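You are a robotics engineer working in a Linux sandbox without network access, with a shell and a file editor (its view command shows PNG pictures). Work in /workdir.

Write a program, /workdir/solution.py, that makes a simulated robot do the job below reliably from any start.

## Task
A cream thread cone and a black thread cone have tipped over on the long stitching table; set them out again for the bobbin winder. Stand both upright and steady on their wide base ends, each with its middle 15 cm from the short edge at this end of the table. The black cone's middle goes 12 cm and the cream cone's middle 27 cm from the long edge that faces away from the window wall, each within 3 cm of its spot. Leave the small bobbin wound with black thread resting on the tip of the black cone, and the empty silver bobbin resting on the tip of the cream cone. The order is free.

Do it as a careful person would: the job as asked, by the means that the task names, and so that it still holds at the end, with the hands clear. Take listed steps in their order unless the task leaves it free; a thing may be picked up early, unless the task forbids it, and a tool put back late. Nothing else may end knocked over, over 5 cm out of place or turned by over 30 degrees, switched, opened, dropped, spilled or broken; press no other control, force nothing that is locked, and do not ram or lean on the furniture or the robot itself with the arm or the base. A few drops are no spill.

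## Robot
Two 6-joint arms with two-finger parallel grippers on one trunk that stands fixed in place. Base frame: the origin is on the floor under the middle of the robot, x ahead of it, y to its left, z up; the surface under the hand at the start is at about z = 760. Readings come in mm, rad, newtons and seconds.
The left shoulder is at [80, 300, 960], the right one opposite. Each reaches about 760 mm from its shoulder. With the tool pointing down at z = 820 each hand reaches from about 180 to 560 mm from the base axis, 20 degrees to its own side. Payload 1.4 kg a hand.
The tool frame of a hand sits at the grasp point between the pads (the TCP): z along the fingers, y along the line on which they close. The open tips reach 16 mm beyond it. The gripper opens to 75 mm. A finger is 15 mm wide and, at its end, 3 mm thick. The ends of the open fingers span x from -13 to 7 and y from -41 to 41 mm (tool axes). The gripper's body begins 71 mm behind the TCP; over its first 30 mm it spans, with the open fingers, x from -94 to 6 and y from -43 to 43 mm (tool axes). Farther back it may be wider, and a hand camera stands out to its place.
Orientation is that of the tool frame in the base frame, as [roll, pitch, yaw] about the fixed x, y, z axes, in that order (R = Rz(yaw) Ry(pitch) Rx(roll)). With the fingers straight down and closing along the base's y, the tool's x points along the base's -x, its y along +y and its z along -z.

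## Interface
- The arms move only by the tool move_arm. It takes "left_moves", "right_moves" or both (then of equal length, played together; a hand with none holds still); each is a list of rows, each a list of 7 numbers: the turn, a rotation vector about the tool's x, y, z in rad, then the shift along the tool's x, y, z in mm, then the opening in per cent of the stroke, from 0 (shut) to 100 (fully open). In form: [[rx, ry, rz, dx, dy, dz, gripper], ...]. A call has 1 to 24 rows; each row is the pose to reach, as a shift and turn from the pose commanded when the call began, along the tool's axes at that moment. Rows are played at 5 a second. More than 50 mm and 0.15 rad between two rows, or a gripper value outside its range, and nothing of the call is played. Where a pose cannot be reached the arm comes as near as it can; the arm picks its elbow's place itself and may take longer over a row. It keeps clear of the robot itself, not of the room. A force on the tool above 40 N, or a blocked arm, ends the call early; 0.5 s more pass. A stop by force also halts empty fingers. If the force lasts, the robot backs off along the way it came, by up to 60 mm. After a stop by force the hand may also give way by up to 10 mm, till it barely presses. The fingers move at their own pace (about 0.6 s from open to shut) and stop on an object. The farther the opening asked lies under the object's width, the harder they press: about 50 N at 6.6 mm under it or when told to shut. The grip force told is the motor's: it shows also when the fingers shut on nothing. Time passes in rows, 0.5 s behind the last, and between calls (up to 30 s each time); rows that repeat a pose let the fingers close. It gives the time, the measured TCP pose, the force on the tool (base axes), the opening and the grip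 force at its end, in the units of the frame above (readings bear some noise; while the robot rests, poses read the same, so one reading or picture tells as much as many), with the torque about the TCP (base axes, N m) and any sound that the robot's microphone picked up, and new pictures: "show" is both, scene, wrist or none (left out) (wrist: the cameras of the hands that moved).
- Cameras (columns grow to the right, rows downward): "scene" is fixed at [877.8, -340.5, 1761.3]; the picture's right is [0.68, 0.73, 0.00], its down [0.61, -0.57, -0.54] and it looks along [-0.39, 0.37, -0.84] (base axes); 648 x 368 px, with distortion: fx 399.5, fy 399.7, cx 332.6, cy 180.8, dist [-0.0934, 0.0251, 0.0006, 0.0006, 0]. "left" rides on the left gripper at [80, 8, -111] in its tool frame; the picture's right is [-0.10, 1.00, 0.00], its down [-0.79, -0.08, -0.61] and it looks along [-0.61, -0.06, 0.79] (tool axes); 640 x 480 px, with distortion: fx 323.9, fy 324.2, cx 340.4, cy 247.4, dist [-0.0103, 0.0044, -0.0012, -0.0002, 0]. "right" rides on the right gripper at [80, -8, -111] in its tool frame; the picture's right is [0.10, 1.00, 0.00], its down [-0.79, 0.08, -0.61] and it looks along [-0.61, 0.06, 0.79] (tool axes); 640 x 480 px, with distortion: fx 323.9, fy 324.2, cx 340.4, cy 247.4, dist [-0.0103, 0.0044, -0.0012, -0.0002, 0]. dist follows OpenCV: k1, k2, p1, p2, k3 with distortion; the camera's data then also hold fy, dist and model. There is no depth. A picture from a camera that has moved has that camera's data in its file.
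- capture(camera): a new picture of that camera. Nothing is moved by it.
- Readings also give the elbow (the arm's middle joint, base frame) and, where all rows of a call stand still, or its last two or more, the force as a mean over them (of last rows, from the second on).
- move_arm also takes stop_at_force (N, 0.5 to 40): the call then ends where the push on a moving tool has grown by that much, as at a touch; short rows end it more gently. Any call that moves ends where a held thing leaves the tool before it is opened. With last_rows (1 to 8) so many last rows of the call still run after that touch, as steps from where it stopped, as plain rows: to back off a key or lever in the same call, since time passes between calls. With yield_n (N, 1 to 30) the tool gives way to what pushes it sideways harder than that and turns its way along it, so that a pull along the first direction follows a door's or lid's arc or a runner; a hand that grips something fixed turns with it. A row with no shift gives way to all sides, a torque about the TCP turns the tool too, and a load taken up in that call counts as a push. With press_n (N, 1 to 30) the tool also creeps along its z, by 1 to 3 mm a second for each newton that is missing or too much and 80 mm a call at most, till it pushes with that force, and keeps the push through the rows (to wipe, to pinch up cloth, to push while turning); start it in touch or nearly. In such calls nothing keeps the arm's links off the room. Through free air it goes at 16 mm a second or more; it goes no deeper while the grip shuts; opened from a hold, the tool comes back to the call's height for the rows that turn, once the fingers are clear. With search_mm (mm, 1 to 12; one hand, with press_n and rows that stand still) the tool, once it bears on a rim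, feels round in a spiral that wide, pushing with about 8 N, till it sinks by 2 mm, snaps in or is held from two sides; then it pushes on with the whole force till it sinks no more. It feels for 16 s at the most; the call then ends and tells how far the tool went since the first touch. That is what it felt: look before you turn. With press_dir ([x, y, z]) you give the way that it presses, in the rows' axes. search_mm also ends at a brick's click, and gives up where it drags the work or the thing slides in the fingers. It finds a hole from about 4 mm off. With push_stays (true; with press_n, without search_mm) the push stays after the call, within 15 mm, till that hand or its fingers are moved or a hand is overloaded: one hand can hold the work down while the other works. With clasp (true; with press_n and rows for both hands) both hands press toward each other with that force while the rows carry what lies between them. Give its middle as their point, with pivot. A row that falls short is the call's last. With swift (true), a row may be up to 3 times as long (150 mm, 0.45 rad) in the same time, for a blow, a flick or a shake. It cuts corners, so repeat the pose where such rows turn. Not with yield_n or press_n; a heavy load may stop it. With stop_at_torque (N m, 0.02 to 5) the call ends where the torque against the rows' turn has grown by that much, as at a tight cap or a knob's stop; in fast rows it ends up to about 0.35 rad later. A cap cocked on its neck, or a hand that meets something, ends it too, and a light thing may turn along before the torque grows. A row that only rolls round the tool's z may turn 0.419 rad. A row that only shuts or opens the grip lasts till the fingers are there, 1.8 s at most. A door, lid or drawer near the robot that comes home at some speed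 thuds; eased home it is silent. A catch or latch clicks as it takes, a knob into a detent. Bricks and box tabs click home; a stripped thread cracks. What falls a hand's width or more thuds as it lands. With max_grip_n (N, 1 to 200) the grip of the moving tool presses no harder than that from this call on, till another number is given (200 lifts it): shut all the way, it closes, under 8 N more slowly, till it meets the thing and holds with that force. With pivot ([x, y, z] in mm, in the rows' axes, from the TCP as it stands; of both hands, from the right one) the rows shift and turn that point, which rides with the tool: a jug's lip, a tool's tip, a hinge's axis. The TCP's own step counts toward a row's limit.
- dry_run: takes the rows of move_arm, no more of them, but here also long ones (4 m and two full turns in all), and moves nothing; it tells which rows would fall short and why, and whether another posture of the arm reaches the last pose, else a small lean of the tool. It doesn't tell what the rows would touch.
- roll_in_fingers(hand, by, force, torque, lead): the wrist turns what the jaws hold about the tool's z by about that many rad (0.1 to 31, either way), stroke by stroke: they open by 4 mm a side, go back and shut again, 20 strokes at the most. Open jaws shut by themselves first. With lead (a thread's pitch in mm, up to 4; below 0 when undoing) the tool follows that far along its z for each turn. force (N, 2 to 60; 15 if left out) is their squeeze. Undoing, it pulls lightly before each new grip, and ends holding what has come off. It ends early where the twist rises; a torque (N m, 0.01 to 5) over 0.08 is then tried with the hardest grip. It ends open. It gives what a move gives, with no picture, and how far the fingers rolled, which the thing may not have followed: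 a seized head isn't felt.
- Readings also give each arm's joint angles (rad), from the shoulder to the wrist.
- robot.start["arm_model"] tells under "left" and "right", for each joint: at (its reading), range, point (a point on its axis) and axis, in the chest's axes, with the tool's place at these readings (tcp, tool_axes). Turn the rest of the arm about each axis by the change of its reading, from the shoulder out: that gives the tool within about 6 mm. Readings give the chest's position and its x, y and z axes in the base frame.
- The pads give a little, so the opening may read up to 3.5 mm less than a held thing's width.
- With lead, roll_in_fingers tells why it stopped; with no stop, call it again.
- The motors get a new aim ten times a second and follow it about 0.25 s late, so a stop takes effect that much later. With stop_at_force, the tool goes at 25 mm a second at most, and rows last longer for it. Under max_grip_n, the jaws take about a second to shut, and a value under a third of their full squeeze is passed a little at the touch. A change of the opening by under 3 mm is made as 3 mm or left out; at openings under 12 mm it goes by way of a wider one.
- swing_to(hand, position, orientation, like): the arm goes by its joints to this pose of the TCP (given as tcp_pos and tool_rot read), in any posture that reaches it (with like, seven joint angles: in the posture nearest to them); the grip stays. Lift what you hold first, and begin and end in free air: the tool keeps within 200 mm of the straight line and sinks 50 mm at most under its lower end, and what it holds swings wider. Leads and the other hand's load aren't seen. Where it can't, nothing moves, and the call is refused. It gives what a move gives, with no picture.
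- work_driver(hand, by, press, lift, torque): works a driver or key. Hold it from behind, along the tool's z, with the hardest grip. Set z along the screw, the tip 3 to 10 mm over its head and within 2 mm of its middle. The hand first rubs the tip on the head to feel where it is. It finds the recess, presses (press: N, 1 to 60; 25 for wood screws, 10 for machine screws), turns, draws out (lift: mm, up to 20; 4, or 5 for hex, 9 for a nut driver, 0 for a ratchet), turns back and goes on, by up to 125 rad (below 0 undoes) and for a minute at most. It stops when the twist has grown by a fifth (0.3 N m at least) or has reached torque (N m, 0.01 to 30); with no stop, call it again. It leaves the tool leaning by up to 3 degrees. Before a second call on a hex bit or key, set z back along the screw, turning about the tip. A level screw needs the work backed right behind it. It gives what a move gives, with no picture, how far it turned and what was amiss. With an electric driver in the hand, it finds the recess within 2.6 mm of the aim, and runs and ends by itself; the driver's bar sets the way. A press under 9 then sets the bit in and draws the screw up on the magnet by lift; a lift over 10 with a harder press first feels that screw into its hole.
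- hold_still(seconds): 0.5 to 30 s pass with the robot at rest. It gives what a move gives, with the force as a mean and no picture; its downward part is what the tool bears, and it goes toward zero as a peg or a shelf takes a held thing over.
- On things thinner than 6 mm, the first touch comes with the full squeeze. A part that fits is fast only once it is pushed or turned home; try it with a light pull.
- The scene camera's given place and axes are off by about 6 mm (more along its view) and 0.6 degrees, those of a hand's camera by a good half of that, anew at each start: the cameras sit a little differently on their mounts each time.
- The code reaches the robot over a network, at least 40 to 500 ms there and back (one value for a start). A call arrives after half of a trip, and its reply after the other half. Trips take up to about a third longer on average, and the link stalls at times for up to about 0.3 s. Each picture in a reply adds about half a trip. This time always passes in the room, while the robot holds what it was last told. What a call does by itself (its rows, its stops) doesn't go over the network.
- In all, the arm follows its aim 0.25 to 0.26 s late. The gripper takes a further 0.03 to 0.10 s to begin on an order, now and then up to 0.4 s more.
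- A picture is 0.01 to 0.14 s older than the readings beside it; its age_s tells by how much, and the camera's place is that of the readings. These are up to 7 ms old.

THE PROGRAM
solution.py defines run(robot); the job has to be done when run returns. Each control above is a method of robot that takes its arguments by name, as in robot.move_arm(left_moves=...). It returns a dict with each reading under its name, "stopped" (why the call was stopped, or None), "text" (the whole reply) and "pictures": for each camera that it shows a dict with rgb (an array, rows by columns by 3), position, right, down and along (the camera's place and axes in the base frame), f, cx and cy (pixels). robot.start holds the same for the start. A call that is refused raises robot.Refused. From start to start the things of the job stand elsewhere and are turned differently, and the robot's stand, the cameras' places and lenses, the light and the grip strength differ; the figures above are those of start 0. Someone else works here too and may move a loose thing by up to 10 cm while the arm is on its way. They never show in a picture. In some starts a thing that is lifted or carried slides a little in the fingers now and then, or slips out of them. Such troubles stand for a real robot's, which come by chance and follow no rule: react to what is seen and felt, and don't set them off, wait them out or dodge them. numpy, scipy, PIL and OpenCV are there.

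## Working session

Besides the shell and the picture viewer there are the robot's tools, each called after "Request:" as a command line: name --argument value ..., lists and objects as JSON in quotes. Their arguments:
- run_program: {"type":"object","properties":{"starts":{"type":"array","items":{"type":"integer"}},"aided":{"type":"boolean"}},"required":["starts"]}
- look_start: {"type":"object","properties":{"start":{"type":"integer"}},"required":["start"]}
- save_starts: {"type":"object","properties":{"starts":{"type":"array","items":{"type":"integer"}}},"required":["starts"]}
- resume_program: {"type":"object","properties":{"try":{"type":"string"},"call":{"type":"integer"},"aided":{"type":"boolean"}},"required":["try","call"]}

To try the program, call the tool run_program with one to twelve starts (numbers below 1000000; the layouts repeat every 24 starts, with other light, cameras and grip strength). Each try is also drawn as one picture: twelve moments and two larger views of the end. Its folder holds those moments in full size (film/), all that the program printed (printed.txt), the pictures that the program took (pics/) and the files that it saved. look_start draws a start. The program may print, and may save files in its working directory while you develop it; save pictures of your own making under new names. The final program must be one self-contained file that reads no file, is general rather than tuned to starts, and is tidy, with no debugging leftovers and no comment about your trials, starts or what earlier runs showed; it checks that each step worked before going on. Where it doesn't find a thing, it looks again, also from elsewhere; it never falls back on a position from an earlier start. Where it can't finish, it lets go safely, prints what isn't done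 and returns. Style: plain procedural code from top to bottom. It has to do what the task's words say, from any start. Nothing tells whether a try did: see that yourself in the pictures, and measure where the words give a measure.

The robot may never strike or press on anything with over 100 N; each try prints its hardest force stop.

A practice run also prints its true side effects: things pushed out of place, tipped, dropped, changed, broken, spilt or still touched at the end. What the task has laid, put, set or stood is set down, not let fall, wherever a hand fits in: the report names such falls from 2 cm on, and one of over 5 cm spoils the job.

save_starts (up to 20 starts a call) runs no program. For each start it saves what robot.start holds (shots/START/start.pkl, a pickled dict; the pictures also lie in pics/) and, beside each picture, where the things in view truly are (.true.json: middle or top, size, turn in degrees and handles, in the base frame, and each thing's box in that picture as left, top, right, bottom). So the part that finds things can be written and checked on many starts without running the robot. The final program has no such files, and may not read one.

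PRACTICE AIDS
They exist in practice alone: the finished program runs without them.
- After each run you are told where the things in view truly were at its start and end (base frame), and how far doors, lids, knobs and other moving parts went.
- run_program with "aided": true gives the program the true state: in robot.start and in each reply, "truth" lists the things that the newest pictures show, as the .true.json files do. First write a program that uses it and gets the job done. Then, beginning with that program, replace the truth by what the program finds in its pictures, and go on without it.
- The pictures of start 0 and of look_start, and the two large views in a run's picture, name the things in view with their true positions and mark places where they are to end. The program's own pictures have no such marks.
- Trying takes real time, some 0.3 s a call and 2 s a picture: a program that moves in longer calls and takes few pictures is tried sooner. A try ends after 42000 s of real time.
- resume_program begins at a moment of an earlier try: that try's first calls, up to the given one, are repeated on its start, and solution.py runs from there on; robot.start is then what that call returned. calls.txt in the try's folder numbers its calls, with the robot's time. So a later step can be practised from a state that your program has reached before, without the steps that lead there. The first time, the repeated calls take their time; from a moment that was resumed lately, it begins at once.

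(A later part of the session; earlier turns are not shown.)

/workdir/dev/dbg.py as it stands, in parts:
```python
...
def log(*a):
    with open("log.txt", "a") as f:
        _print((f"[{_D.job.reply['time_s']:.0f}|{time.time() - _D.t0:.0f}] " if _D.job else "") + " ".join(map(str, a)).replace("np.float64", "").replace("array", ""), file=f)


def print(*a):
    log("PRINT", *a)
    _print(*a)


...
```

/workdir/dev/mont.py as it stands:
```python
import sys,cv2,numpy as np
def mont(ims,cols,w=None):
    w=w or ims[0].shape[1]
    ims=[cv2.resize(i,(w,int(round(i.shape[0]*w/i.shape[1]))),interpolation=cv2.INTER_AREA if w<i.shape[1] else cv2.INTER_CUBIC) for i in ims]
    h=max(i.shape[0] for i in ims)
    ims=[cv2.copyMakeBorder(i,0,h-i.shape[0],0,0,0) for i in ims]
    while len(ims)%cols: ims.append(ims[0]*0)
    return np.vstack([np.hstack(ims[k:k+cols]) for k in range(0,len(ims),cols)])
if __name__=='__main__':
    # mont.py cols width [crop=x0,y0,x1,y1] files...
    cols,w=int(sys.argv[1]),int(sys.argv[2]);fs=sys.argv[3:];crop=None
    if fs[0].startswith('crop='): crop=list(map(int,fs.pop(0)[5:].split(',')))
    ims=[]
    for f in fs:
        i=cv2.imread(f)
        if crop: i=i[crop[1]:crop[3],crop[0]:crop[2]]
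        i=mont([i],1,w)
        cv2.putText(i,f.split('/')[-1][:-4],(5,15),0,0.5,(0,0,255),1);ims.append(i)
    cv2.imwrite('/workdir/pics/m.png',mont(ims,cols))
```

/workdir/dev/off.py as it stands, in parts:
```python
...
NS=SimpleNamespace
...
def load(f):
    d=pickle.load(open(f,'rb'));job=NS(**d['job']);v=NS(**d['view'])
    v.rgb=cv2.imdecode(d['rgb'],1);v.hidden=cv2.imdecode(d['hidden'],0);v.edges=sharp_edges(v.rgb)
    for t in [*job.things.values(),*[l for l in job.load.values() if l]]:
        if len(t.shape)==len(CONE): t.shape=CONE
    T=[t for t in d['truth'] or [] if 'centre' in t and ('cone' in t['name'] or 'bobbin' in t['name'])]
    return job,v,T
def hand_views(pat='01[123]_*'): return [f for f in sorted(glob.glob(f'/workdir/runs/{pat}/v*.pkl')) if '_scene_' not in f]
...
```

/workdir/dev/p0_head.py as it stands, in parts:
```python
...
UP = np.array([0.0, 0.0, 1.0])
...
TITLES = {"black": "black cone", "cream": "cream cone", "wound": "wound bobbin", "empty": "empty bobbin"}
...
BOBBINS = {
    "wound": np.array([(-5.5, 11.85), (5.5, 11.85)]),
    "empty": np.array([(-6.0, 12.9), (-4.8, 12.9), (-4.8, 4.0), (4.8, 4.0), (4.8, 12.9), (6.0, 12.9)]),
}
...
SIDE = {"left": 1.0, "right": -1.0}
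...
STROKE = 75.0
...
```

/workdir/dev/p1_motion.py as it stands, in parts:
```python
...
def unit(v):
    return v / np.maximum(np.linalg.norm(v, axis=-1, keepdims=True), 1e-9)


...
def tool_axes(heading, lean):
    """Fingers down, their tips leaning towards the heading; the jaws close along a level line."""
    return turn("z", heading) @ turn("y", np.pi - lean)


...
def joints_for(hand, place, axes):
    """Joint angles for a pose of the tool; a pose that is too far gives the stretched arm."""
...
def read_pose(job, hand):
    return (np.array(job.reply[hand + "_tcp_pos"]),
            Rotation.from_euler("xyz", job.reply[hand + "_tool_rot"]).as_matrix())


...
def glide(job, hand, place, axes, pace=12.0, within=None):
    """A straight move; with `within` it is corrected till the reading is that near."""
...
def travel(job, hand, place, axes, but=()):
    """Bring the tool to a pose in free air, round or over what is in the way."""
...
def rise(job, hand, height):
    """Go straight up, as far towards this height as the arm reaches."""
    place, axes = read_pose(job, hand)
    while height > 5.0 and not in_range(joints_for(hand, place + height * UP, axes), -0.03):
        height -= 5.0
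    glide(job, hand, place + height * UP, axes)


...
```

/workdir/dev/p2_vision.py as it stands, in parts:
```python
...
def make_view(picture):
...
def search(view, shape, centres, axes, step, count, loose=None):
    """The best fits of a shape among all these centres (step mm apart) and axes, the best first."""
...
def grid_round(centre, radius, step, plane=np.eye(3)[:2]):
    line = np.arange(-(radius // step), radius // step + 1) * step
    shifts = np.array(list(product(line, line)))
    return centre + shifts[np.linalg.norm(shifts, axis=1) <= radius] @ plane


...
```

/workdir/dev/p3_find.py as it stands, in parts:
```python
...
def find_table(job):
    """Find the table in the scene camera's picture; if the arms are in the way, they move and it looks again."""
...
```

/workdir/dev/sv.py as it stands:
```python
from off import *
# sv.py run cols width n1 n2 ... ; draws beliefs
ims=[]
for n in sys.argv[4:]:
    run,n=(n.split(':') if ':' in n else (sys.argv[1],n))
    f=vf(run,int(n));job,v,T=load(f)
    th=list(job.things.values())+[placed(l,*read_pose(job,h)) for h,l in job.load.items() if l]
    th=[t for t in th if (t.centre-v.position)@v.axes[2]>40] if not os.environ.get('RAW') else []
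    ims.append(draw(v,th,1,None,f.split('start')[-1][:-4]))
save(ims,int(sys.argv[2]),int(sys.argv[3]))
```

View /workdir/pics/m.png

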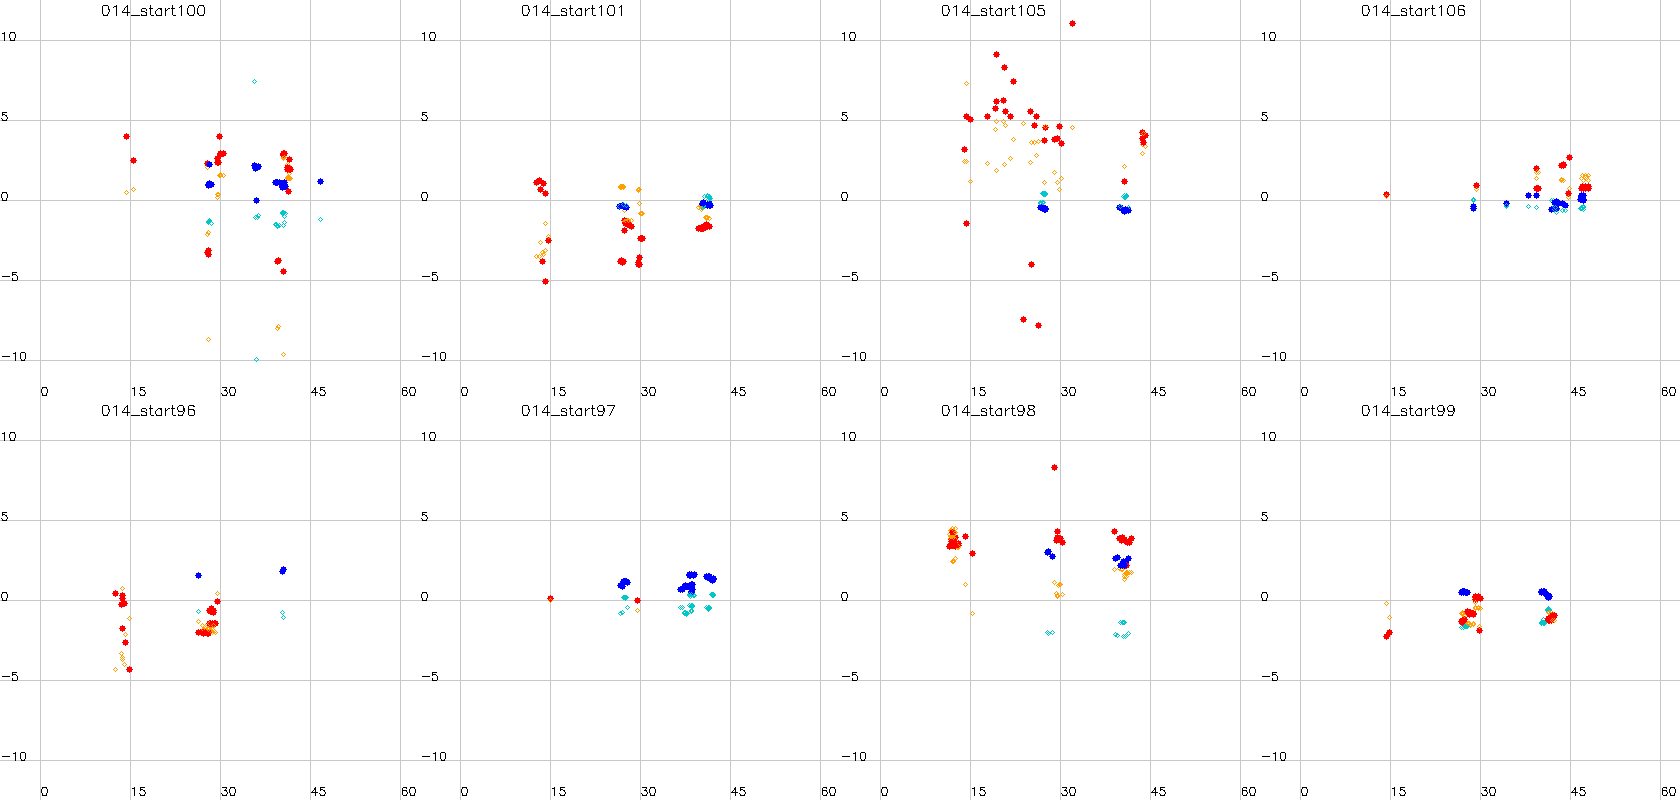

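```bash
cd /workdir/dev; export OMP_NUM_THREADS=1 OPENBLAS_NUM_THREADS=1
cat > t36.py <<'E'
from off import *
np.set_printoptions(precision=2,suppress=True,linewidth=220)
E={e[0]:e for e in pickle.load(open('errs.pkl','rb'))}
for run in sys.argv[1:]:
  for f in hand_views(run):
    d=pickle.load(open(f,'rb'));v=NS(**d['view']);job=NS(**d['job']);hand='left' if '_left_' in f else 'right'
    if hand=='left': continue
    p,R=read_pose(job,hand);m=np.median(job.mount_errors[hand] or [np.zeros(3)],axis=0)
    print(f.split('/')[-1][:22].ljust(22),R.T@(v.position-p)-m,(v.axes@R)[2],len(job.mount_errors[hand]),m,joints_for(hand,p,R), E[f][3] if f in E else '', job.reply[hand+'_force'])
E
python3 t36.py 014_start105; sed -n 1,400p ../runs/014_start105/calls.txt | tail -5
```

```text
v001_right_survey.pkl  [  80.65   -5.97 -109.94] [-0.61  0.06  0.79] 1 [-5.13 -2.07  2.63] [ 0.51 -0.09  1.9   1.08  0.06  0.25] [-1.47  7.26] [-4.1, -3.6, -2.7]
v002_right_survey.pkl  [  80.29   -6.26 -110.28] [-0.61  0.06  0.79] 1 [-5.13 -2.07  2.63] [0.31 0.52 1.15 1.2  0.01 0.05] [5.06 1.13] [-9.9, -1.1, -4.0]
v003_right_survey.pkl  [  80.43   -6.79 -109.7 ] [-0.61  0.06  0.79] 1 [-5.13 -2.07  2.63] [ 0.23  0.54  1.18  0.9  -0.02 -0.03] [4.6  0.66] [-3.9, -0.3, -0.1]
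v004_right_hover_over. [  80.76   -6.1  -109.78] [-0.61  0.06  0.79] 1 [-5.13 -2.07  2.63] [0.55 0.67 1.39 0.31 0.2  0.2 ] [4.23 2.91] [0.1, 0.2, 1.4]
v005_right_hover_over. [  80.92   -6.85 -109.41] [-0.61  0.06  0.79] 1 [-5.13 -2.07  2.63] [0.57 0.85 1.13 0.39 0.21 0.22] [4.02 3.35] [-3.2, -3.0, 0.3]
v006_right_reach_round [  80.57   -6.39 -109.96] [-0.61  0.06  0.79] 1 [-5.13 -2.07  2.63] [0.56 0.97 1.09 0.32 0.21 0.22] [3.82 3.45] [-4.8, -2.3, 0.5]
v007_right_reach_round [  80.44   -6.31 -110.13] [-0.61  0.06  0.79] 1 [-5.13 -2.07  2.63] [0.55 1.06 1.05 0.26 0.2  0.21] [3.59 4.16] [-12.8, -6.9, 0.8]
v008_right_check_load. [  81.06   -6.56 -109.92] [-0.61  0.06  0.79] 1 [-5.13 -2.07  2.63] [0.55 1.02 0.98 0.41 0.21 0.21]  [9.9, 6.5, -2.9]
v009_right_check_load. [  79.68   -6.99 -108.62] [-0.61  0.05  0.79] 1 [-5.13 -2.07  2.63] [ 0.06  0.86  1.53  1.23 -0.87  0.97]  [-6.3, 2.1, 1.6]
v011_right_check_cone. [  79.69   -7.4  -109.8 ] [-0.61  0.06  0.79] 2 [-4.56 -1.44  2.21] [ 0.05  0.82  1.48  1.35 -0.89  0.96]  [2.3, -0.9, -3.6]
v012_right_check_cone. [  80.42   -6.21 -109.71] [-0.61  0.06  0.79] 3 [-4.68 -1.55  2.  ] [0.51 0.2  1.71 0.98 0.07 0.25] [3.16 2.43] [3.0, 1.4, 0.3]
v014_right_hunt.pkl    [  80.65   -6.28 -109.69] [-0.61  0.06  0.79] 3 [-4.68 -1.55  2.  ] [ 0.23  0.53  1.19  0.89 -0.02 -0.03] [3.56 1.34] [-10.1, -3.3, -3.8]
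v054_right_hover_over. [  83.     -6.32 -107.83] [-0.6   0.06  0.8 ] 4 [-4.91 -1.5   1.89] [0.37 1.05 0.58 0.95 0.06 0.1 ] [11.01  4.55] [-10.7, -4.9, -1.5]
v055_right_hunt.pkl    [  80.75   -6.28 -109.11] [-0.61  0.06  0.79] 4 [-4.91 -1.5   1.89] [0.38 0.96 0.65 1.02 0.05 0.1 ] [3.77 1.71] [10.5, 3.7, 2.6]
v056_right_hunt.pkl    [  80.57   -6.2  -109.99] [-0.61  0.06  0.79] 4 [-4.91 -1.5   1.89] [0.54 0.64 1.31 0.48 0.37 0.4 ] [1.17 2.09] [9.4, 5.8, 1.2]
v057_right_hunt.pkl    [  80.52   -6.12 -109.62] [-0.61  0.06  0.79] 4 [-4.91 -1.5   1.89] [ 0.23  0.55  1.17  0.9  -0.02 -0.03] [3.83 1.09] [-0.4, 0.6, -2.7]
v058_right_hover_over. [  81.22   -6.3  -110.06] [-0.61  0.06  0.79] 4 [-4.91 -1.5   1.89] [0.73 0.98 0.7  1.15 0.43 0.92] [5.22 2.31] [-9.0, -9.2, -2.4]
v059_right_hover_over. [  82.13   -7.1  -110.14] [-0.61  0.06  0.79] 5 [-5.13 -1.45  1.79] [0.65 1.23 0.56 1.   0.39 0.79] [8.28 2.2 ] [-2.7, -1.7, -1.1]
v060_right_reach_round [  80.19   -6.28 -110.32] [-0.61  0.06  0.79] 6 [-4.91 -1.5   1.89] [0.63 1.18 0.69 0.84 0.3  0.56]  [4.1, 3.8, 0.0]
v061_right_hunt.pkl    [  81.38   -7.02 -111.19] [-0.61  0.06  0.79] 6 [-4.91 -1.5   1.89] [0.66 0.7  1.16 0.84 0.19 0.35] [-4.02  3.58] [9.0, 7.2, 2.5]
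v062_right_hover_over. [  80.51   -6.19 -109.66] [-0.61  0.06  0.79] 7 [-4.69 -1.55  2.  ] [0.6  0.88 0.86 1.15 0.08 0.33] [5.22 2.43] [-7.9, -4.6, -2.5]
v063_right_hover_over. [  80.37   -6.59 -109.79] [-0.61  0.06  0.79] 8 [-4.68 -1.5   1.89] [0.61 1.05 0.93 0.69 0.2  0.36] [4.53 4.59] [-10.9, -8.4, 0.2]
v064_right_reach_round [  84.92   -7.95 -108.68] [-0.59  0.05  0.8 ] 8 [-4.68 -1.5   1.89] [0.6  1.2  0.66 0.89 0.14 0.36] [7.42 3.75] [-10.7, -8.0, 1.1]
v065_right_hover_over. [  78.66   -6.03 -108.63] [-0.62  0.06  0.78] 8 [-4.68 -1.5   1.89] [0.59 0.7  1.27 0.72 0.03 0.06] [-7.84  3.66] [9.0, 6.5, 1.5]
v066_right_hunt.pkl    [  80.55   -6.54 -109.69] [-0.61  0.06  0.79] 8 [-4.68 -1.5   1.89] [0.67 0.65 1.22 0.84 0.2  0.35] [5.54 2.37] [4.0, 2.5, 0.9]
v067_right_hover_over. [  80.89   -6.26 -110.06] [-0.61  0.06  0.79] 8 [-4.68 -1.5   1.89] [0.71 0.82 1.03 0.91 0.33 0.64] [5.22 2.57] [-3.3, -3.6, -0.4]
v068_right_hover_over. [  82.45   -7.87 -110.73] [-0.6   0.06  0.8 ] 8 [-4.68 -1.5   1.89] [0.66 1.18 0.64 0.98 0.39 0.79] [9.1  1.83] [-12.4, -9.8, -0.4]
v069_right_reach_round [  81.1    -6.37 -109.83] [-0.61  0.06  0.79] 9 [-4.69 -1.55  2.  ] [0.63 1.18 0.69 0.87 0.3  0.56]  [3.5, 3.0, 0.5]
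v070_right_hunt.pkl    [  77.67   -5.51 -110.49] [-0.62  0.06  0.78] 9 [-4.69 -1.55  2.  ] [0.66 0.72 1.12 0.89 0.19 0.35] [-7.46  4.76] [9.1, 6.2, 2.0]
v071_right_hunt.pkl    [  80.46   -6.52 -109.63] [-0.61  0.06  0.79] 9 [-4.69 -1.55  2.  ] [ 0.23  0.57  1.15  0.94 -0.   -0.03] [3.7  1.11] [4.7, 0.9, 1.5]
v072_right_hover_over. [  80.51   -6.41 -109.98] [-0.61  0.06  0.79] 9 [-4.69 -1.55  2.  ] [0.63 0.69 1.27 0.73 0.18 0.32] [5.21 2.81] [-1.9, -1.9, 0.6]
v073_right_hover_over. [  80.53   -6.63 -109.8 ] [-0.61  0.06  0.79] 10 [-4.7  -1.5   1.95] [0.62 1.04 0.93 0.72 0.2  0.36] [4.65 3.61] [-6.8, -5.1, -0.8]
v074_right_reach_round [  80.68   -6.26 -109.87] [-0.61  0.06  0.79] 10 [-4.7  -1.5   1.95] [0.6  1.22 0.67 0.92 0.15 0.36] [5.72 4.38] [-8.2, -6.1, 0.3]
v075_right_reach_round [  80.52   -6.21 -109.75] [-0.61  0.06  0.79] 10 [-4.7  -1.5   1.95] [0.6  1.24 0.64 0.92 0.15 0.35] [6.18 4.92] [5.3, 4.3, 8.6]
v076_right_reach_round [  80.45   -6.17 -109.68] [-0.61  0.06  0.79] 10 [-4.7  -1.5   1.95] [0.6  1.17 0.71 0.89 0.15 0.36] [5.52 4.68] [6.7, 5.1, -0.8]
v077_right_reach_round [  80.78   -6.38 -110.08] [-0.61  0.06  0.79] 10 [-4.7  -1.5   1.95] [0.6  1.25 0.63 0.9  0.15 0.36] [6.22 4.89] [6.5, 5.9, 9.6]
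v078_right_check_load. [  80.9    -6.22 -109.55] [-0.61  0.06  0.79] 10 [-4.7  -1.5   1.95] [0.6  1.2  0.62 0.99 0.14 0.36]  [9.0, 7.0, 0.4]
v079_right_check_load. [  80.71   -6.41 -110.01] [-0.61  0.06  0.79] 10 [-4.7  -1.5   1.95] [0.04 0.51 1.85 0.42 0.06 0.09]  [-4.3, 0.8, 0.8]
200 412.9 s move_arm
201 414.5 s move_arm
202 416.6 s move_arm
203 419.6 s move_arm
204 419.9 s capture
```

```bash
cd /workdir/dev
cat > x2.py <<'E'


def run(robot):
    job = SimpleNamespace(
        robot=robot, reply=robot.start, aim={}, rest={}, opening=dict.fromkeys(SIDE, STROKE), load=dict.fromkeys(SIDE),
        held=None, mount_errors={hand: [] for hand in SIDE}, scene_shift=np.zeros(3), corner=None, table_axes=None,
        rail=np.zeros((0, 4)), clutter={}, things={}, last_seen={}, done=set(), attempts=dict.fromkeys(TITLES, 0))
    for hand in SIDE:
        job.aim[hand] = read_pose(job, hand)
        job.rest[hand] = np.array([250.0, job.aim[hand][0][1], 940.0])
    find_table(job)
    h = "right"
    rec = []

    def series(tag, n=5):
        log(tag, "reply", job.reply["time_s"], read_pose(job, h)[0], np.array(job.reply["right_joint angles"]) * 100)
        for k in range(n):
            r = robot.capture(camera=h)
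            p = r["pictures"][h]
            rec.append((tag, k, {a: (cv2.imencode(".png", np.asarray(b))[1] if a == "rgb" else b) for a, b in p.items()}, r.get("time_s")))
            if k == 2:
                job.reply = robot.hold_still(seconds=1.5)
                log(tag, "held", job.reply["time_s"], read_pose(job, h)[0], np.array(job.reply["right_joint angles"]) * 100, job.reply["right_force"])
    R = np.radians
    travel(job, h, np.array([486.7, 30.1, 902.0]), tool_axes(R(-15), R(30)))
    series("a")
    travel(job, h, np.array([538.7, 23.1, 820.0]), tool_axes(R(-12), R(30)))
    series("b")
    glide(job, h, np.array([547.4, 20.4, 812.6]), tool_axes(0, R(30)), within=4.0)
    series("c")
    rise(job, h, 60.0)
    series("d")
    travel(job, h, np.array([471.4, 1.0, 930.0]), tool_axes(R(15), R(30)))
    series("e")
    pickle.dump(rec, open("rec.pkl", "wb"))
E
cat p0_head.py p1_motion.py p2_vision.py p3_find.py p4_job.py dbg.py x2.py > ../solution.py
```

```text
(no output)
```

Request:
run_program --starts '[105]' --aided true

```text
start 105: the program ran to its end; ended at 42 s after 38 calls; force stops 0; side effects: none; picture: runs/015_start105/film.png
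truly, at the start (base frame, mm): thread cone middle [621.0, -9.0, 786.0], turned 124.0 degrees; thread cone middle [634.0, 67.0, 786.0], turned -90.0 degrees; empty bobbin middle [682.0, -76.0, 766.0], turned -52.0 degrees; bobbin middle [531.0, -12.0, 765.0], turned -51.0 degrees
truly, at the end (base frame, mm): thread cone middle [621.0, -9.0, 786.0], turned 124.0 degrees; thread cone middle [634.0, 67.0, 786.0], turned -90.0 degrees; empty bobbin middle [682.0, -76.0, 766.0], turned -52.0 degrees; bobbin middle [531.0, -12.0, 765.0], turned -51.0 degrees; sealed shoe box middle [890.0, 10.0, 816.0], turned -90.0 degrees
```

```bash
cd /workdir/dev; export OMP_NUM_THREADS=1 OPENBLAS_NUM_THREADS=1; cut -c1-200 ../runs/015_start105/log.txt
cat > t37.py <<'E'
from off import *
rec=pickle.load(open(f'/workdir/runs/{sys.argv[1]}/rec.pkl','rb'))
B=np.array([531.,-12,765]);ims=[]
for tag,k,p,t in rec:
    p['rgb']=cv2.imdecode(p['rgb'],1);v=make_view(p)
    pl=np.array([v.axes[0],np.cross(unit(B-v.position),v.axes[0])])
    f=search(v,BOBBINS['wound'],grid_round(B,80,2.5,pl),[UP],2.5,3,np.array([15,15,15,.1,.1,.2]))
    print(tag,k,t,p.get('age_s'),v.position,f and (round(f[0].score,2),f[0].centre))
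E
python3 t37.py 015_start105; cat ../runs/015_start105/calls.txt | tail -22
```

```text
[2|8]       mv left 9 at [249.5 300.1 939.2] defl [ 3. -1. -1.] F [3.7, 0.3, 0.7] op 74.9 0.0 
[5|15]       mv right 9 at [ 248.4 -300.6  941. ] defl [1.9 0.7 0.8] F [3.2, 1.4, 1.1] op 74.9 0.0 
[5|17]   LOOK 0 scene find_table TRUE thread [621.0, -9.0, 786.0] 95; thread [634.0, 67.0, 786.0] 95; empty  [682.0, -76.0, 766.0] 0; bobbin [531.0, -12.0, 765.0] 0
[5|18] table_in -> (([239.9, 146.2, 760. ]), (-0.26462612781572364))
[11|33]       mv right 20 at [488.3  32.1 904. ] defl [ 1.  -0.1  4.7] F [3.7, 3.1, 2.3] op 74.9 0.1 
[11|33] a reply 11.4 [488.3  32.1 904. ] [ 73.   98.8   0.   68.4 114.8 200.5  92.3]
[15|48] a held 15.0 [488.1  32.1 903.5] [ 73.   99.    0.   68.6 114.8 200.5  92.3] [0.3, 1.2, 2.1]
[18|59]       mv right 6 at [538.   19.8 812.5] defl [-2.6 -3.2 -4.2] F [0.5, 0.7, -1.5] op 74.9 0.1 
[18|59] b reply 17.9 [538.   19.8 812.5] [ 64.9 123.7   0.   56.5  99.1 195.8  78.9]
[22|75] b held 21.6 [540.5  22.  817.9] [ 64.9 123.4   0.   55.5  99.1 196.   79.1] [-8.2, -6.2, -0.5]
[24|85]       mv right 1 at [547.9  18.6 810.4] defl [-0.6 -0.9 -5.7] F [10.9, 9.6, -0.8] op 74.9 0.0 
[24|85] c reply 23.6 [547.9  18.6 810.4] [ 62.5 118.2   0.   69.5  83.6 186.9  56. ]
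[27|100] c held 27.2 [547.5  18.5 809.3] [ 62.5 118.2   0.   70.   83.3 186.9  56. ] [7.8, 6.9, -0.6]
[30|110]       mv right 1 at [551.7  21.1 880.8] defl [ 4.6  2.9 20.2] F [-8.9, -7.0, -0.7] op 74.9 0.1 
[30|110] d reply 29.8 [551.7  21.1 880.8] [ 62.3 115.9   0.   47.1 103.7 186.8  56. ]
[34|125] d held 33.9 [532.3  10.  831.2] [ 62.7 122.5   0.   50.3 107.5 186.6  56.2] [11.0, 7.2, -0.2]
[38|138]       mv right 10 at [462.7  -2.6 922.8] defl [-6.3 -5.6 -9.9] F [6.1, 5.0, 3.6] op 74.9 0.0 
[38|138] e reply 37.5 [462.7  -2.6 922.8] [ 67.   67.4   0.  116.9  86.6 176.5  35.8]
[41|152] e held 41.1 [461.6  -3.5 920.3] [ 67.   67.4   0.  117.8  86.2 176.6  35.8] [6.0, 4.8, 2.2]
a 0 None 0.022 [364.7  57.5 957.4] (np.float64(0.66), array([536.3,  25.2, 777.7]))
a 1 None 0.03 [364.7  57.5 957.4] (np.float64(0.65), array([536.4,  25.1, 777.6]))
a 2 None 0.039 [364.6  57.5 957.3] (np.float64(0.66), array([536.3,  25.1, 777.5]))
a 3 None 0.049 [364.5  57.6 957.2] (np.float64(0.68), array([536. ,  25.2, 777.9]))
a 4 None 0.024 [364.5  57.6 957.2] (np.float64(0.67), array([536.1,  25.2, 777.9]))
b 0 None 0.023 [413.1  39.6 866.1] (np.float64(0.64), array([539.7,  21.6, 783.4]))
b 1 None 0.032 [416.3  41.8 872.1] (np.float64(0.68), array([538.4,  19.5, 775.1]))
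b 2 None 0.041 [416.4  41.8 872.3] (np.float64(0.65), array([536.8,  19.7, 776.3]))
b 3 None 0.04 [416.5  41.9 872.4] (np.float64(0.66), array([537.2,  19.8, 776. ]))
b 4 None 0.026 [416.6  41.9 872.4] (np.float64(0.66), array([537. ,  19.9, 776.1]))
c 0 None 0.02 [423.7  14.  866.2] (np.float64(0.69), array([525.8,  10.6, 765.9]))
c 1 None 0.029 [423.1  13.1 865.1] (np.float64(0.7), array([532.1,  14.6, 776.1]))
c 2 None 0.038 [423.1  13.  865. ] (np.float64(0.69), array([532.8,  14.6, 776. ]))
c 3 None 0.038 [423.   12.9 865. ] (np.float64(0.68), array([532.5,  14.6, 776. ]))
c 4 None 0.036 [423.   12.9 865. ] (np.float64(0.69), array([532.5,  14.6, 776.1]))
d 0 None 0.033 [424.5  14.2 925.1] (np.float64(0.74), array([564.1,  34.8, 808.9]))
d 1 None 0.042 [421.3  12.1 920.7] (np.float64(0.72), array([562.8,  34.8, 809.6]))
d 2 None 0.02 [411.5   6.3 900.5] (np.float64(0.71), array([549. ,  27.4, 792.2]))
d 3 None 0.02 [412.4   6.7 896.4] (np.float64(0.72), array([543.2,  22. , 778.8]))
d 4 None 0.018 [412.4   6.7 896.4] (np.float64(0.74), array([543.2,  22. , 778.8]))
e 0 None 0.03 [346.8 -39.6 983.9] (np.float64(0.76), array([506.2,  -4.2, 741.8]))
e 1 None 0.029 [346.9 -39.5 983.9] (np.float64(0.76), array([519.2,   5.8, 757.4]))
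e 2 None 0.028 [347.  -39.4 983.9] (np.float64(0.75), array([531.8,  15.3, 773.5]))
e 3 None 0.018 [345.8 -40.2 982.3] (np.float64(0.74), array([538.6,  20.5, 783.4]))
e 4 None 0.016 [345.8 -40.2 982.3] (np.float64(0.73), array([538.7,  20.6, 783.4]))
17 22.3 s capture
18 23.6 s move_arm
19 23.9 s capture
20 24.3 s capture
21 24.8 s capture
22 27.2 s hold_still
23 27.5 s capture
24 27.9 s capture
25 29.8 s move_arm
26 30.1 s capture
27 30.5 s capture
28 31.4 s capture
29 33.9 s hold_still
30 34.1 s capture
31 34.6 s capture
32 37.5 s move_arm
33 37.8 s capture
34 38.2 s capture
35 38.7 s capture
36 41.1 s hold_still
37 41.4 s capture
38 41.8 s capture
```

```bash
cd /workdir/runs; python3 - <<'E'
import re,glob,numpy as np
for f in sorted(glob.glob('01[0134]_*/log.txt'))+sorted(glob.glob('012_*/log.txt')):
    prev='';out=[];n=0
    for l in open(f):
        m=re.search(r'mv (\w+) (\d+) at \[([^\]]*)\] defl \[([^\]]*)\] F \[([^\]]*)\] op ([\d.]+)',l)
        if m:
            n+=1
            p=np.array(m.group(3).split(),float);d=np.array(m.group(4).split(),float)
            r=np.hypot(p[0]-60,p[1]-(300 if m.group(1)=='left' else -300))
            if np.linalg.norm(d)>11 and 'touch' not in prev and not 45<float(m.group(6))<56*(float(m.group(6))>49) and p[2]>800: out.append(f"{m.group(1)[0]}{m.group(2)} r{r:.0f} z{p[2]:.0f} d{d.round().astype(int).tolist()}")
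        elif 'LOOK' in l or '===' in l: prev=l
    print(f[:13],n,len(out),'; '.join(out[:7]))
E
```

```text
010_start13/l 83 2 r1 r485 z860 d[-1, -3, -11]; r1 r504 z801 d[-3, 0, -12]
011_start48/l 10 0 
011_start49/l 12 0 
011_start50/l 10 0 
011_start52/l 10 0 
013_start63/l 12 0 
013_start64/l 10 0 
013_start65/l 10 0 
013_start66/l 10 0 
013_start67/l 10 0 
013_start68/l 10 0 
013_start69/l 10 0 
013_start70/l 10 0 
013_start71/l 10 0 
013_start75/l 9 0 
014_start100/ 115 16 l1 r609 z854 d[-2, 1, -14]; r1 r613 z863 d[-2, -1, -13]; l1 r606 z851 d[-3, 1, -13]; r1 r614 z863 d[-2, -1, -13]; l1 r609 z851 d[-2, 1, -14]; r1 r611 z858 d[-3, -1, -13]; l1 r607 z851 d[-3, 1, -13]
014_start101/ 135 19 l1 r599 z844 d[-3, 1, -13]; r1 r609 z837 d[-3, -1, -12]; l1 r601 z844 d[-2, 2, -14]; r1 r609 z838 d[-2, -1, -11]; l1 r601 z843 d[-2, 1, -12]; r5 r583 z866 d[1, 1, 12]; r1 r608 z835 d[-3, -1, -13]
014_start105/ 122 23 l1 r602 z850 d[-2, 0, -11]; l1 r601 z849 d[-3, 1, -11]; l8 r540 z926 d[0, 4, -12]; l1 r601 z846 d[-2, 1, -14]; l8 r540 z927 d[1, 4, -11]; l1 r600 z849 d[-3, 1, -13]; l1 r602 z849 d[-1, 1, -12]
014_start106/ 106 12 l1 r636 z847 d[-3, 0, -14]; l1 r636 z844 d[-3, 0, -16]; l1 r680 z845 d[-2, 0, -12]; l9 r583 z892 d[0, -1, -11]; l1 r636 z846 d[-3, 0, -13]; l1 r635 z846 d[-3, 0, -14]; l1 r679 z850 d[-2, 0, -12]
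014_start96/l 75 13 l1 r613 z854 d[-3, 2, -13]; r1 r591 z831 d[-5, -2, -15]; r1 r590 z838 d[-6, -2, -15]; r1 r590 z831 d[-5, -2, -14]; r10 r559 z893 d[0, 0, -11]; r1 r559 z948 d[0, -1, -13]; r1 r594 z836 d[-4, -2, -12]
014_start97/l 89 12 l1 r592 z852 d[-2, 1, -13]; l9 r566 z893 d[0, 2, -13]; l1 r594 z854 d[-2, -1, -11]; l1 r592 z852 d[-3, 1, -13]; l1 r593 z852 d[-3, 0, -13]; l1 r593 z852 d[-2, 1, -13]; l9 r568 z894 d[1, 1, -11]
014_start98/l 132 8 r1 r617 z862 d[-2, -1, -14]; r1 r616 z862 d[-2, -1, -13]; r1 r616 z861 d[-2, -1, -14]; r1 r618 z865 d[-2, 1, -11]; l1 r614 z862 d[-2, 1, -11]; l1 r613 z860 d[-2, 1, -12]; r1 r616 z863 d[-2, 0, -13]
014_start99/l 117 17 l1 r605 z850 d[-2, 1, -15]; r1 r609 z838 d[-3, -1, -13]; l1 r602 z852 d[-3, 1, -13]; r1 r611 z837 d[-2, -1, -14]; l1 r604 z852 d[-3, 1, -14]; r1 r610 z837 d[-3, -1, -14]; l1 r603 z853 d[-2, 2, -12]
012_start53/l 10 0 
012_start54/l 10 0 
012_start55/l 10 0 
012_start56/l 10 0 
012_start57/l 10 0 
012_start58/l 10 0 
012_start59/l 10 0 
012_start60/l 10 0 
012_start61/l 10 0 
012_start62/l 10 0 
```

```bash
cd /workdir/dev; export OMP_NUM_THREADS=1 OPENBLAS_NUM_THREADS=1
python3 sv.py 014_start96 3 560 19 20 21 014_start105:4 014_start105:11 014_start105:13
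```

```text
(no output)
```

View /workdir/pics/m.png

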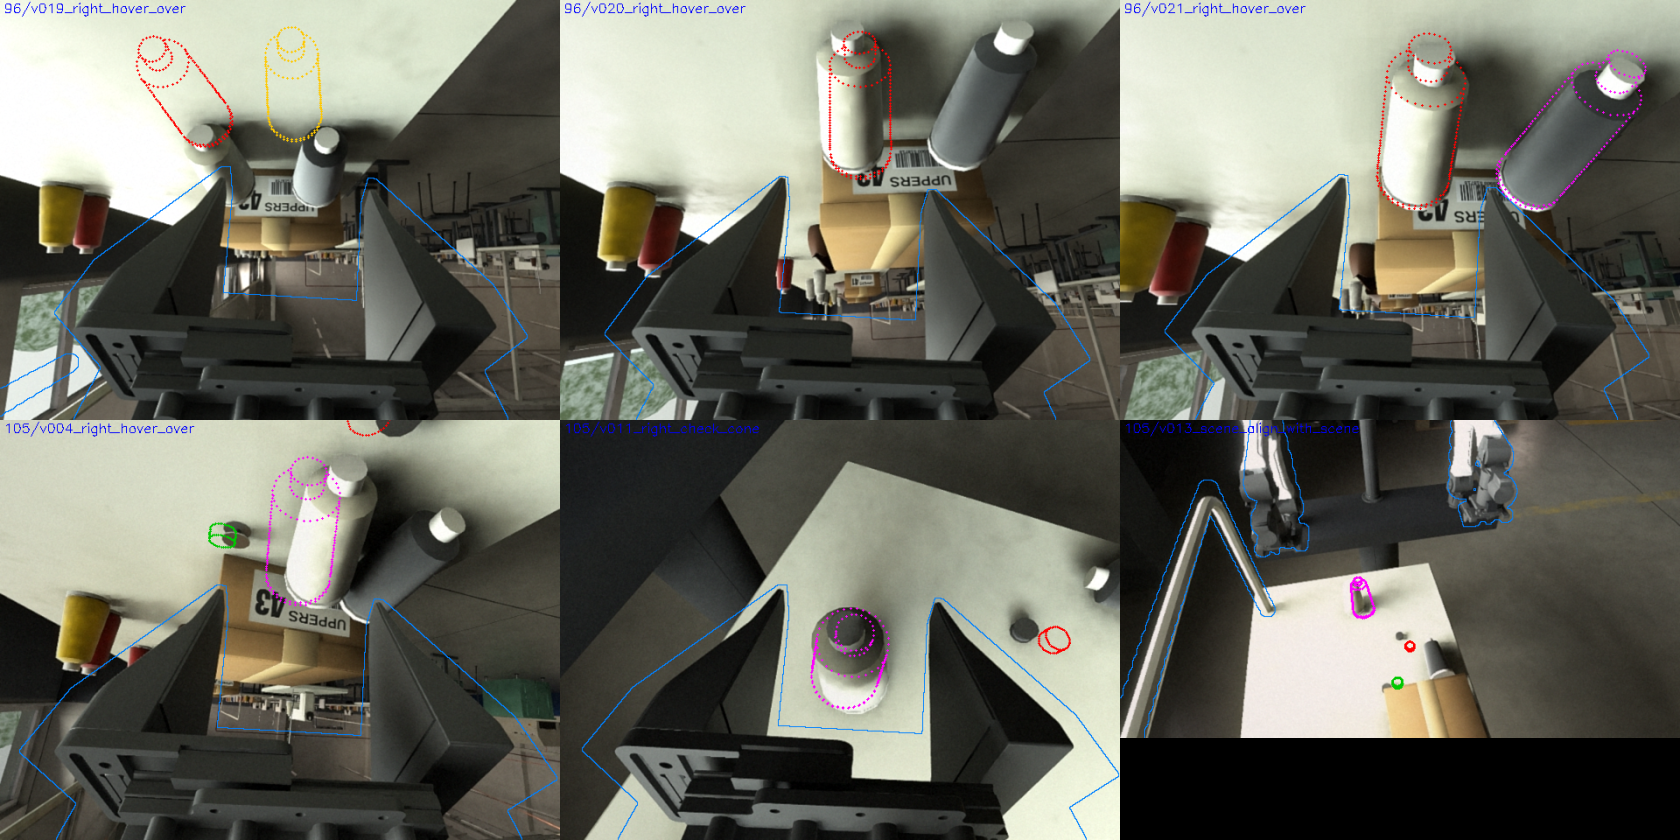

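```bash
cd /workdir/runs; sed 's/TRUE.*//' 014_start96/log.txt | awk '/LOOK 17 /{f=1} f' | head -24 | cut -c1-200; cd ../dev;  export OMP_NUM_THREADS=1 OPENBLAS_NUM_THREADS=1
cat > t38.py <<'E'
from off import *
np.set_printoptions(precision=2,suppress=True,linewidth=220)
for f in hand_views('01[01234]_*'):
    d=pickle.load(open(f,'rb'));v=NS(**d['view']);job=NS(**d['job']);hand='left' if '_left_' in f else 'right'
    if not hasattr(job,'mount_errors') or not hasattr(job,'aim'): continue
    p,R=read_pose(job,hand);m=np.median(job.mount_errors[hand] or [np.zeros(3)],axis=0)
    e=R.T@(v.position-p)-m
    key=(f.split('/')[3],hand);globals().setdefault('D',{}).setdefault(key,[]).append((f,e,joints_for(hand,p,R),joints_for(hand,*job.aim[hand])))
for k,L in D.items():
    med=np.median([e for f,e,q,a in L],axis=0)
    for f,e,q,a in L:
        if np.linalg.norm(e-med)>1.8: print(f[14:52],np.linalg.norm(e-med).round(1),q,(q-a)*100)
E
python3 t38.py
```

```text
[100|480]   LOOK 17 right hover_over 
[100|480] sight -> (0.68 [626.4  53.4 767.6] ax [-100   -9   -3]) moved [5.1 2.8 0.1]
[100|481] sight -> (0.66 [631.4 -60.7 778.9] ax [-100   -9   -2]) moved [ 4.9  1.9 -0.8]
[100|481] plan_grasp -> cream ['spot'] right cost -3.58 [617.5 -61.9 781.7] head 5 lean 30 op 75.0 room 41
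[102|487]       mv right 1 at [611.3 -61.5 822.8] defl [ 0.7  1.9 10.6] F [-6.1, -2.1, 2.2] op 74.7 0.1 
[103|490]       mv right 1 at [607.3 -60.9 814.9] defl [0.7 1.9 3.8] F [-13.8, -7.0, 0.5] op 74.7 0.0 
[103|492]   LOOK 18 right reach_round 
[103|492] sight -> (0.63 [635.7 -55.5 779.3] ax [-100   -9   -2]) moved [4.2 5.2 0.3]
[103|492] PRINT Setback: the right arm does not reach.
[103|492] recover === 
[104|497]       mv right 1 at [601.8 -63.7 830.7] defl [ -4.9  -2.5 -15.4] F [1.1, 0.2, -1.1] op 74.7 0.0 
[104|497] attend_to === black
[104|497] pick_up === black ['spot', 'aside']
[104|497] plan_grasp -> black ['spot', 'aside'] right cost -3.13 [612.5  52.2 770.2] head 5 lean 45 op 75.0 room 8
[107|506]       mv right 10 at [494.6  55.6 906.1] defl [1.7 1.6 2.5] F [-2.5, -3.0, -1.0] op 74.7 0.0 
[107|508]   LOOK 19 right hover_over 
[107|511] cones_in -> 
[107|511] bobbins_in -> 
[107|511] take_in -> ([], 'clutter', 0, 'mounts', {'left': 0, 'right': 4})
[107|511] sight -> None [(0.05), (0.07), (0.08)]
[107|511] PRINT Setback: the black cone is not where it was.
[107|511] recover === 
[107|511] attend_to === cream
[107|511] pick_up === cream ['spot', 'aside']
012_start54/v004_right_run.pkl 6.8 [ 0.42  1.06  0.5   1.07 -0.05 -0.08] [-0.41 -2.13  3.79 -1.68 -0.82  0.21]
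014_start101/v087_right_hover_over.pkl 3.5 [0.46 1.1  0.65 0.89 0.24 0.43] [ 0.4  -2.24  0.52 -1.66  0.85  0.57]
014_start105/v054_right_hover_over.pkl 3.1 [0.37 1.05 0.58 0.95 0.06 0.1 ] [-0.26 -3.74  3.79 -3.6  -0.61 -0.58]
014_start105/v064_right_reach_round.pk 4.8 [0.6  1.2  0.66 0.89 0.14 0.36] [ 0.43 -1.99  1.85 -1.89 -0.06 -0.5 ]
014_start105/v065_right_hover_over.pkl 2.3 [0.59 0.7  1.27 0.72 0.03 0.06] [ 0.15  3.42 -2.5   5.94  0.59  0.47]
014_start105/v068_right_hover_over.pkl 2.6 [0.66 1.18 0.64 0.98 0.39 0.79] [ 0.47 -3.9   7.91 -2.75 -0.81 -0.91]
014_start105/v070_right_hunt.pkl 3.1 [0.66 0.72 1.12 0.89 0.19 0.35] [-0.4   4.18 -2.38  6.1   0.39  0.56]
014_start96/v019_right_hover_over.pkl 4.6 [0.8  0.75 1.23 0.52 0.53 0.62] [-0.2  -1.36  2.3  -3.58 -0.8  -0.85]
014_start96/v023_right_hover_over.pkl 4.3 [0.8  0.75 1.23 0.53 0.53 0.62] [ 0.13 -1.35  2.13 -2.46 -0.52 -0.54]
014_start96/v027_right_hover_over.pkl 4.8 [0.79 0.77 1.24 0.52 0.52 0.62] [-0.28  0.9   2.59 -3.39 -1.15 -1.11]
014_start96/v031_right_hover_over.pkl 5.5 [0.8  0.74 1.23 0.54 0.53 0.63] [ 0.07 -1.72  2.07 -1.84 -0.96 -0.19]
014_start96/v035_right_hover_over.pkl 5.7 [0.8  0.74 1.24 0.53 0.52 0.62] [-0.   -1.64  2.71 -2.61 -1.04 -0.41]
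014_start98/v078_right_hunt.pkl 2.3 [0.69 0.62 1.34 0.43 0.3  0.31] [-0.39  0.92 -2.34  0.75 -0.65  0.4 ]
014_start98/v092_right_hover_over.pkl 2.6 [0.45 1.09 0.51 1.04 0.22 0.4 ] [-0.52 -1.72  0.28 -1.39 -1.12 -0.4 ]
```

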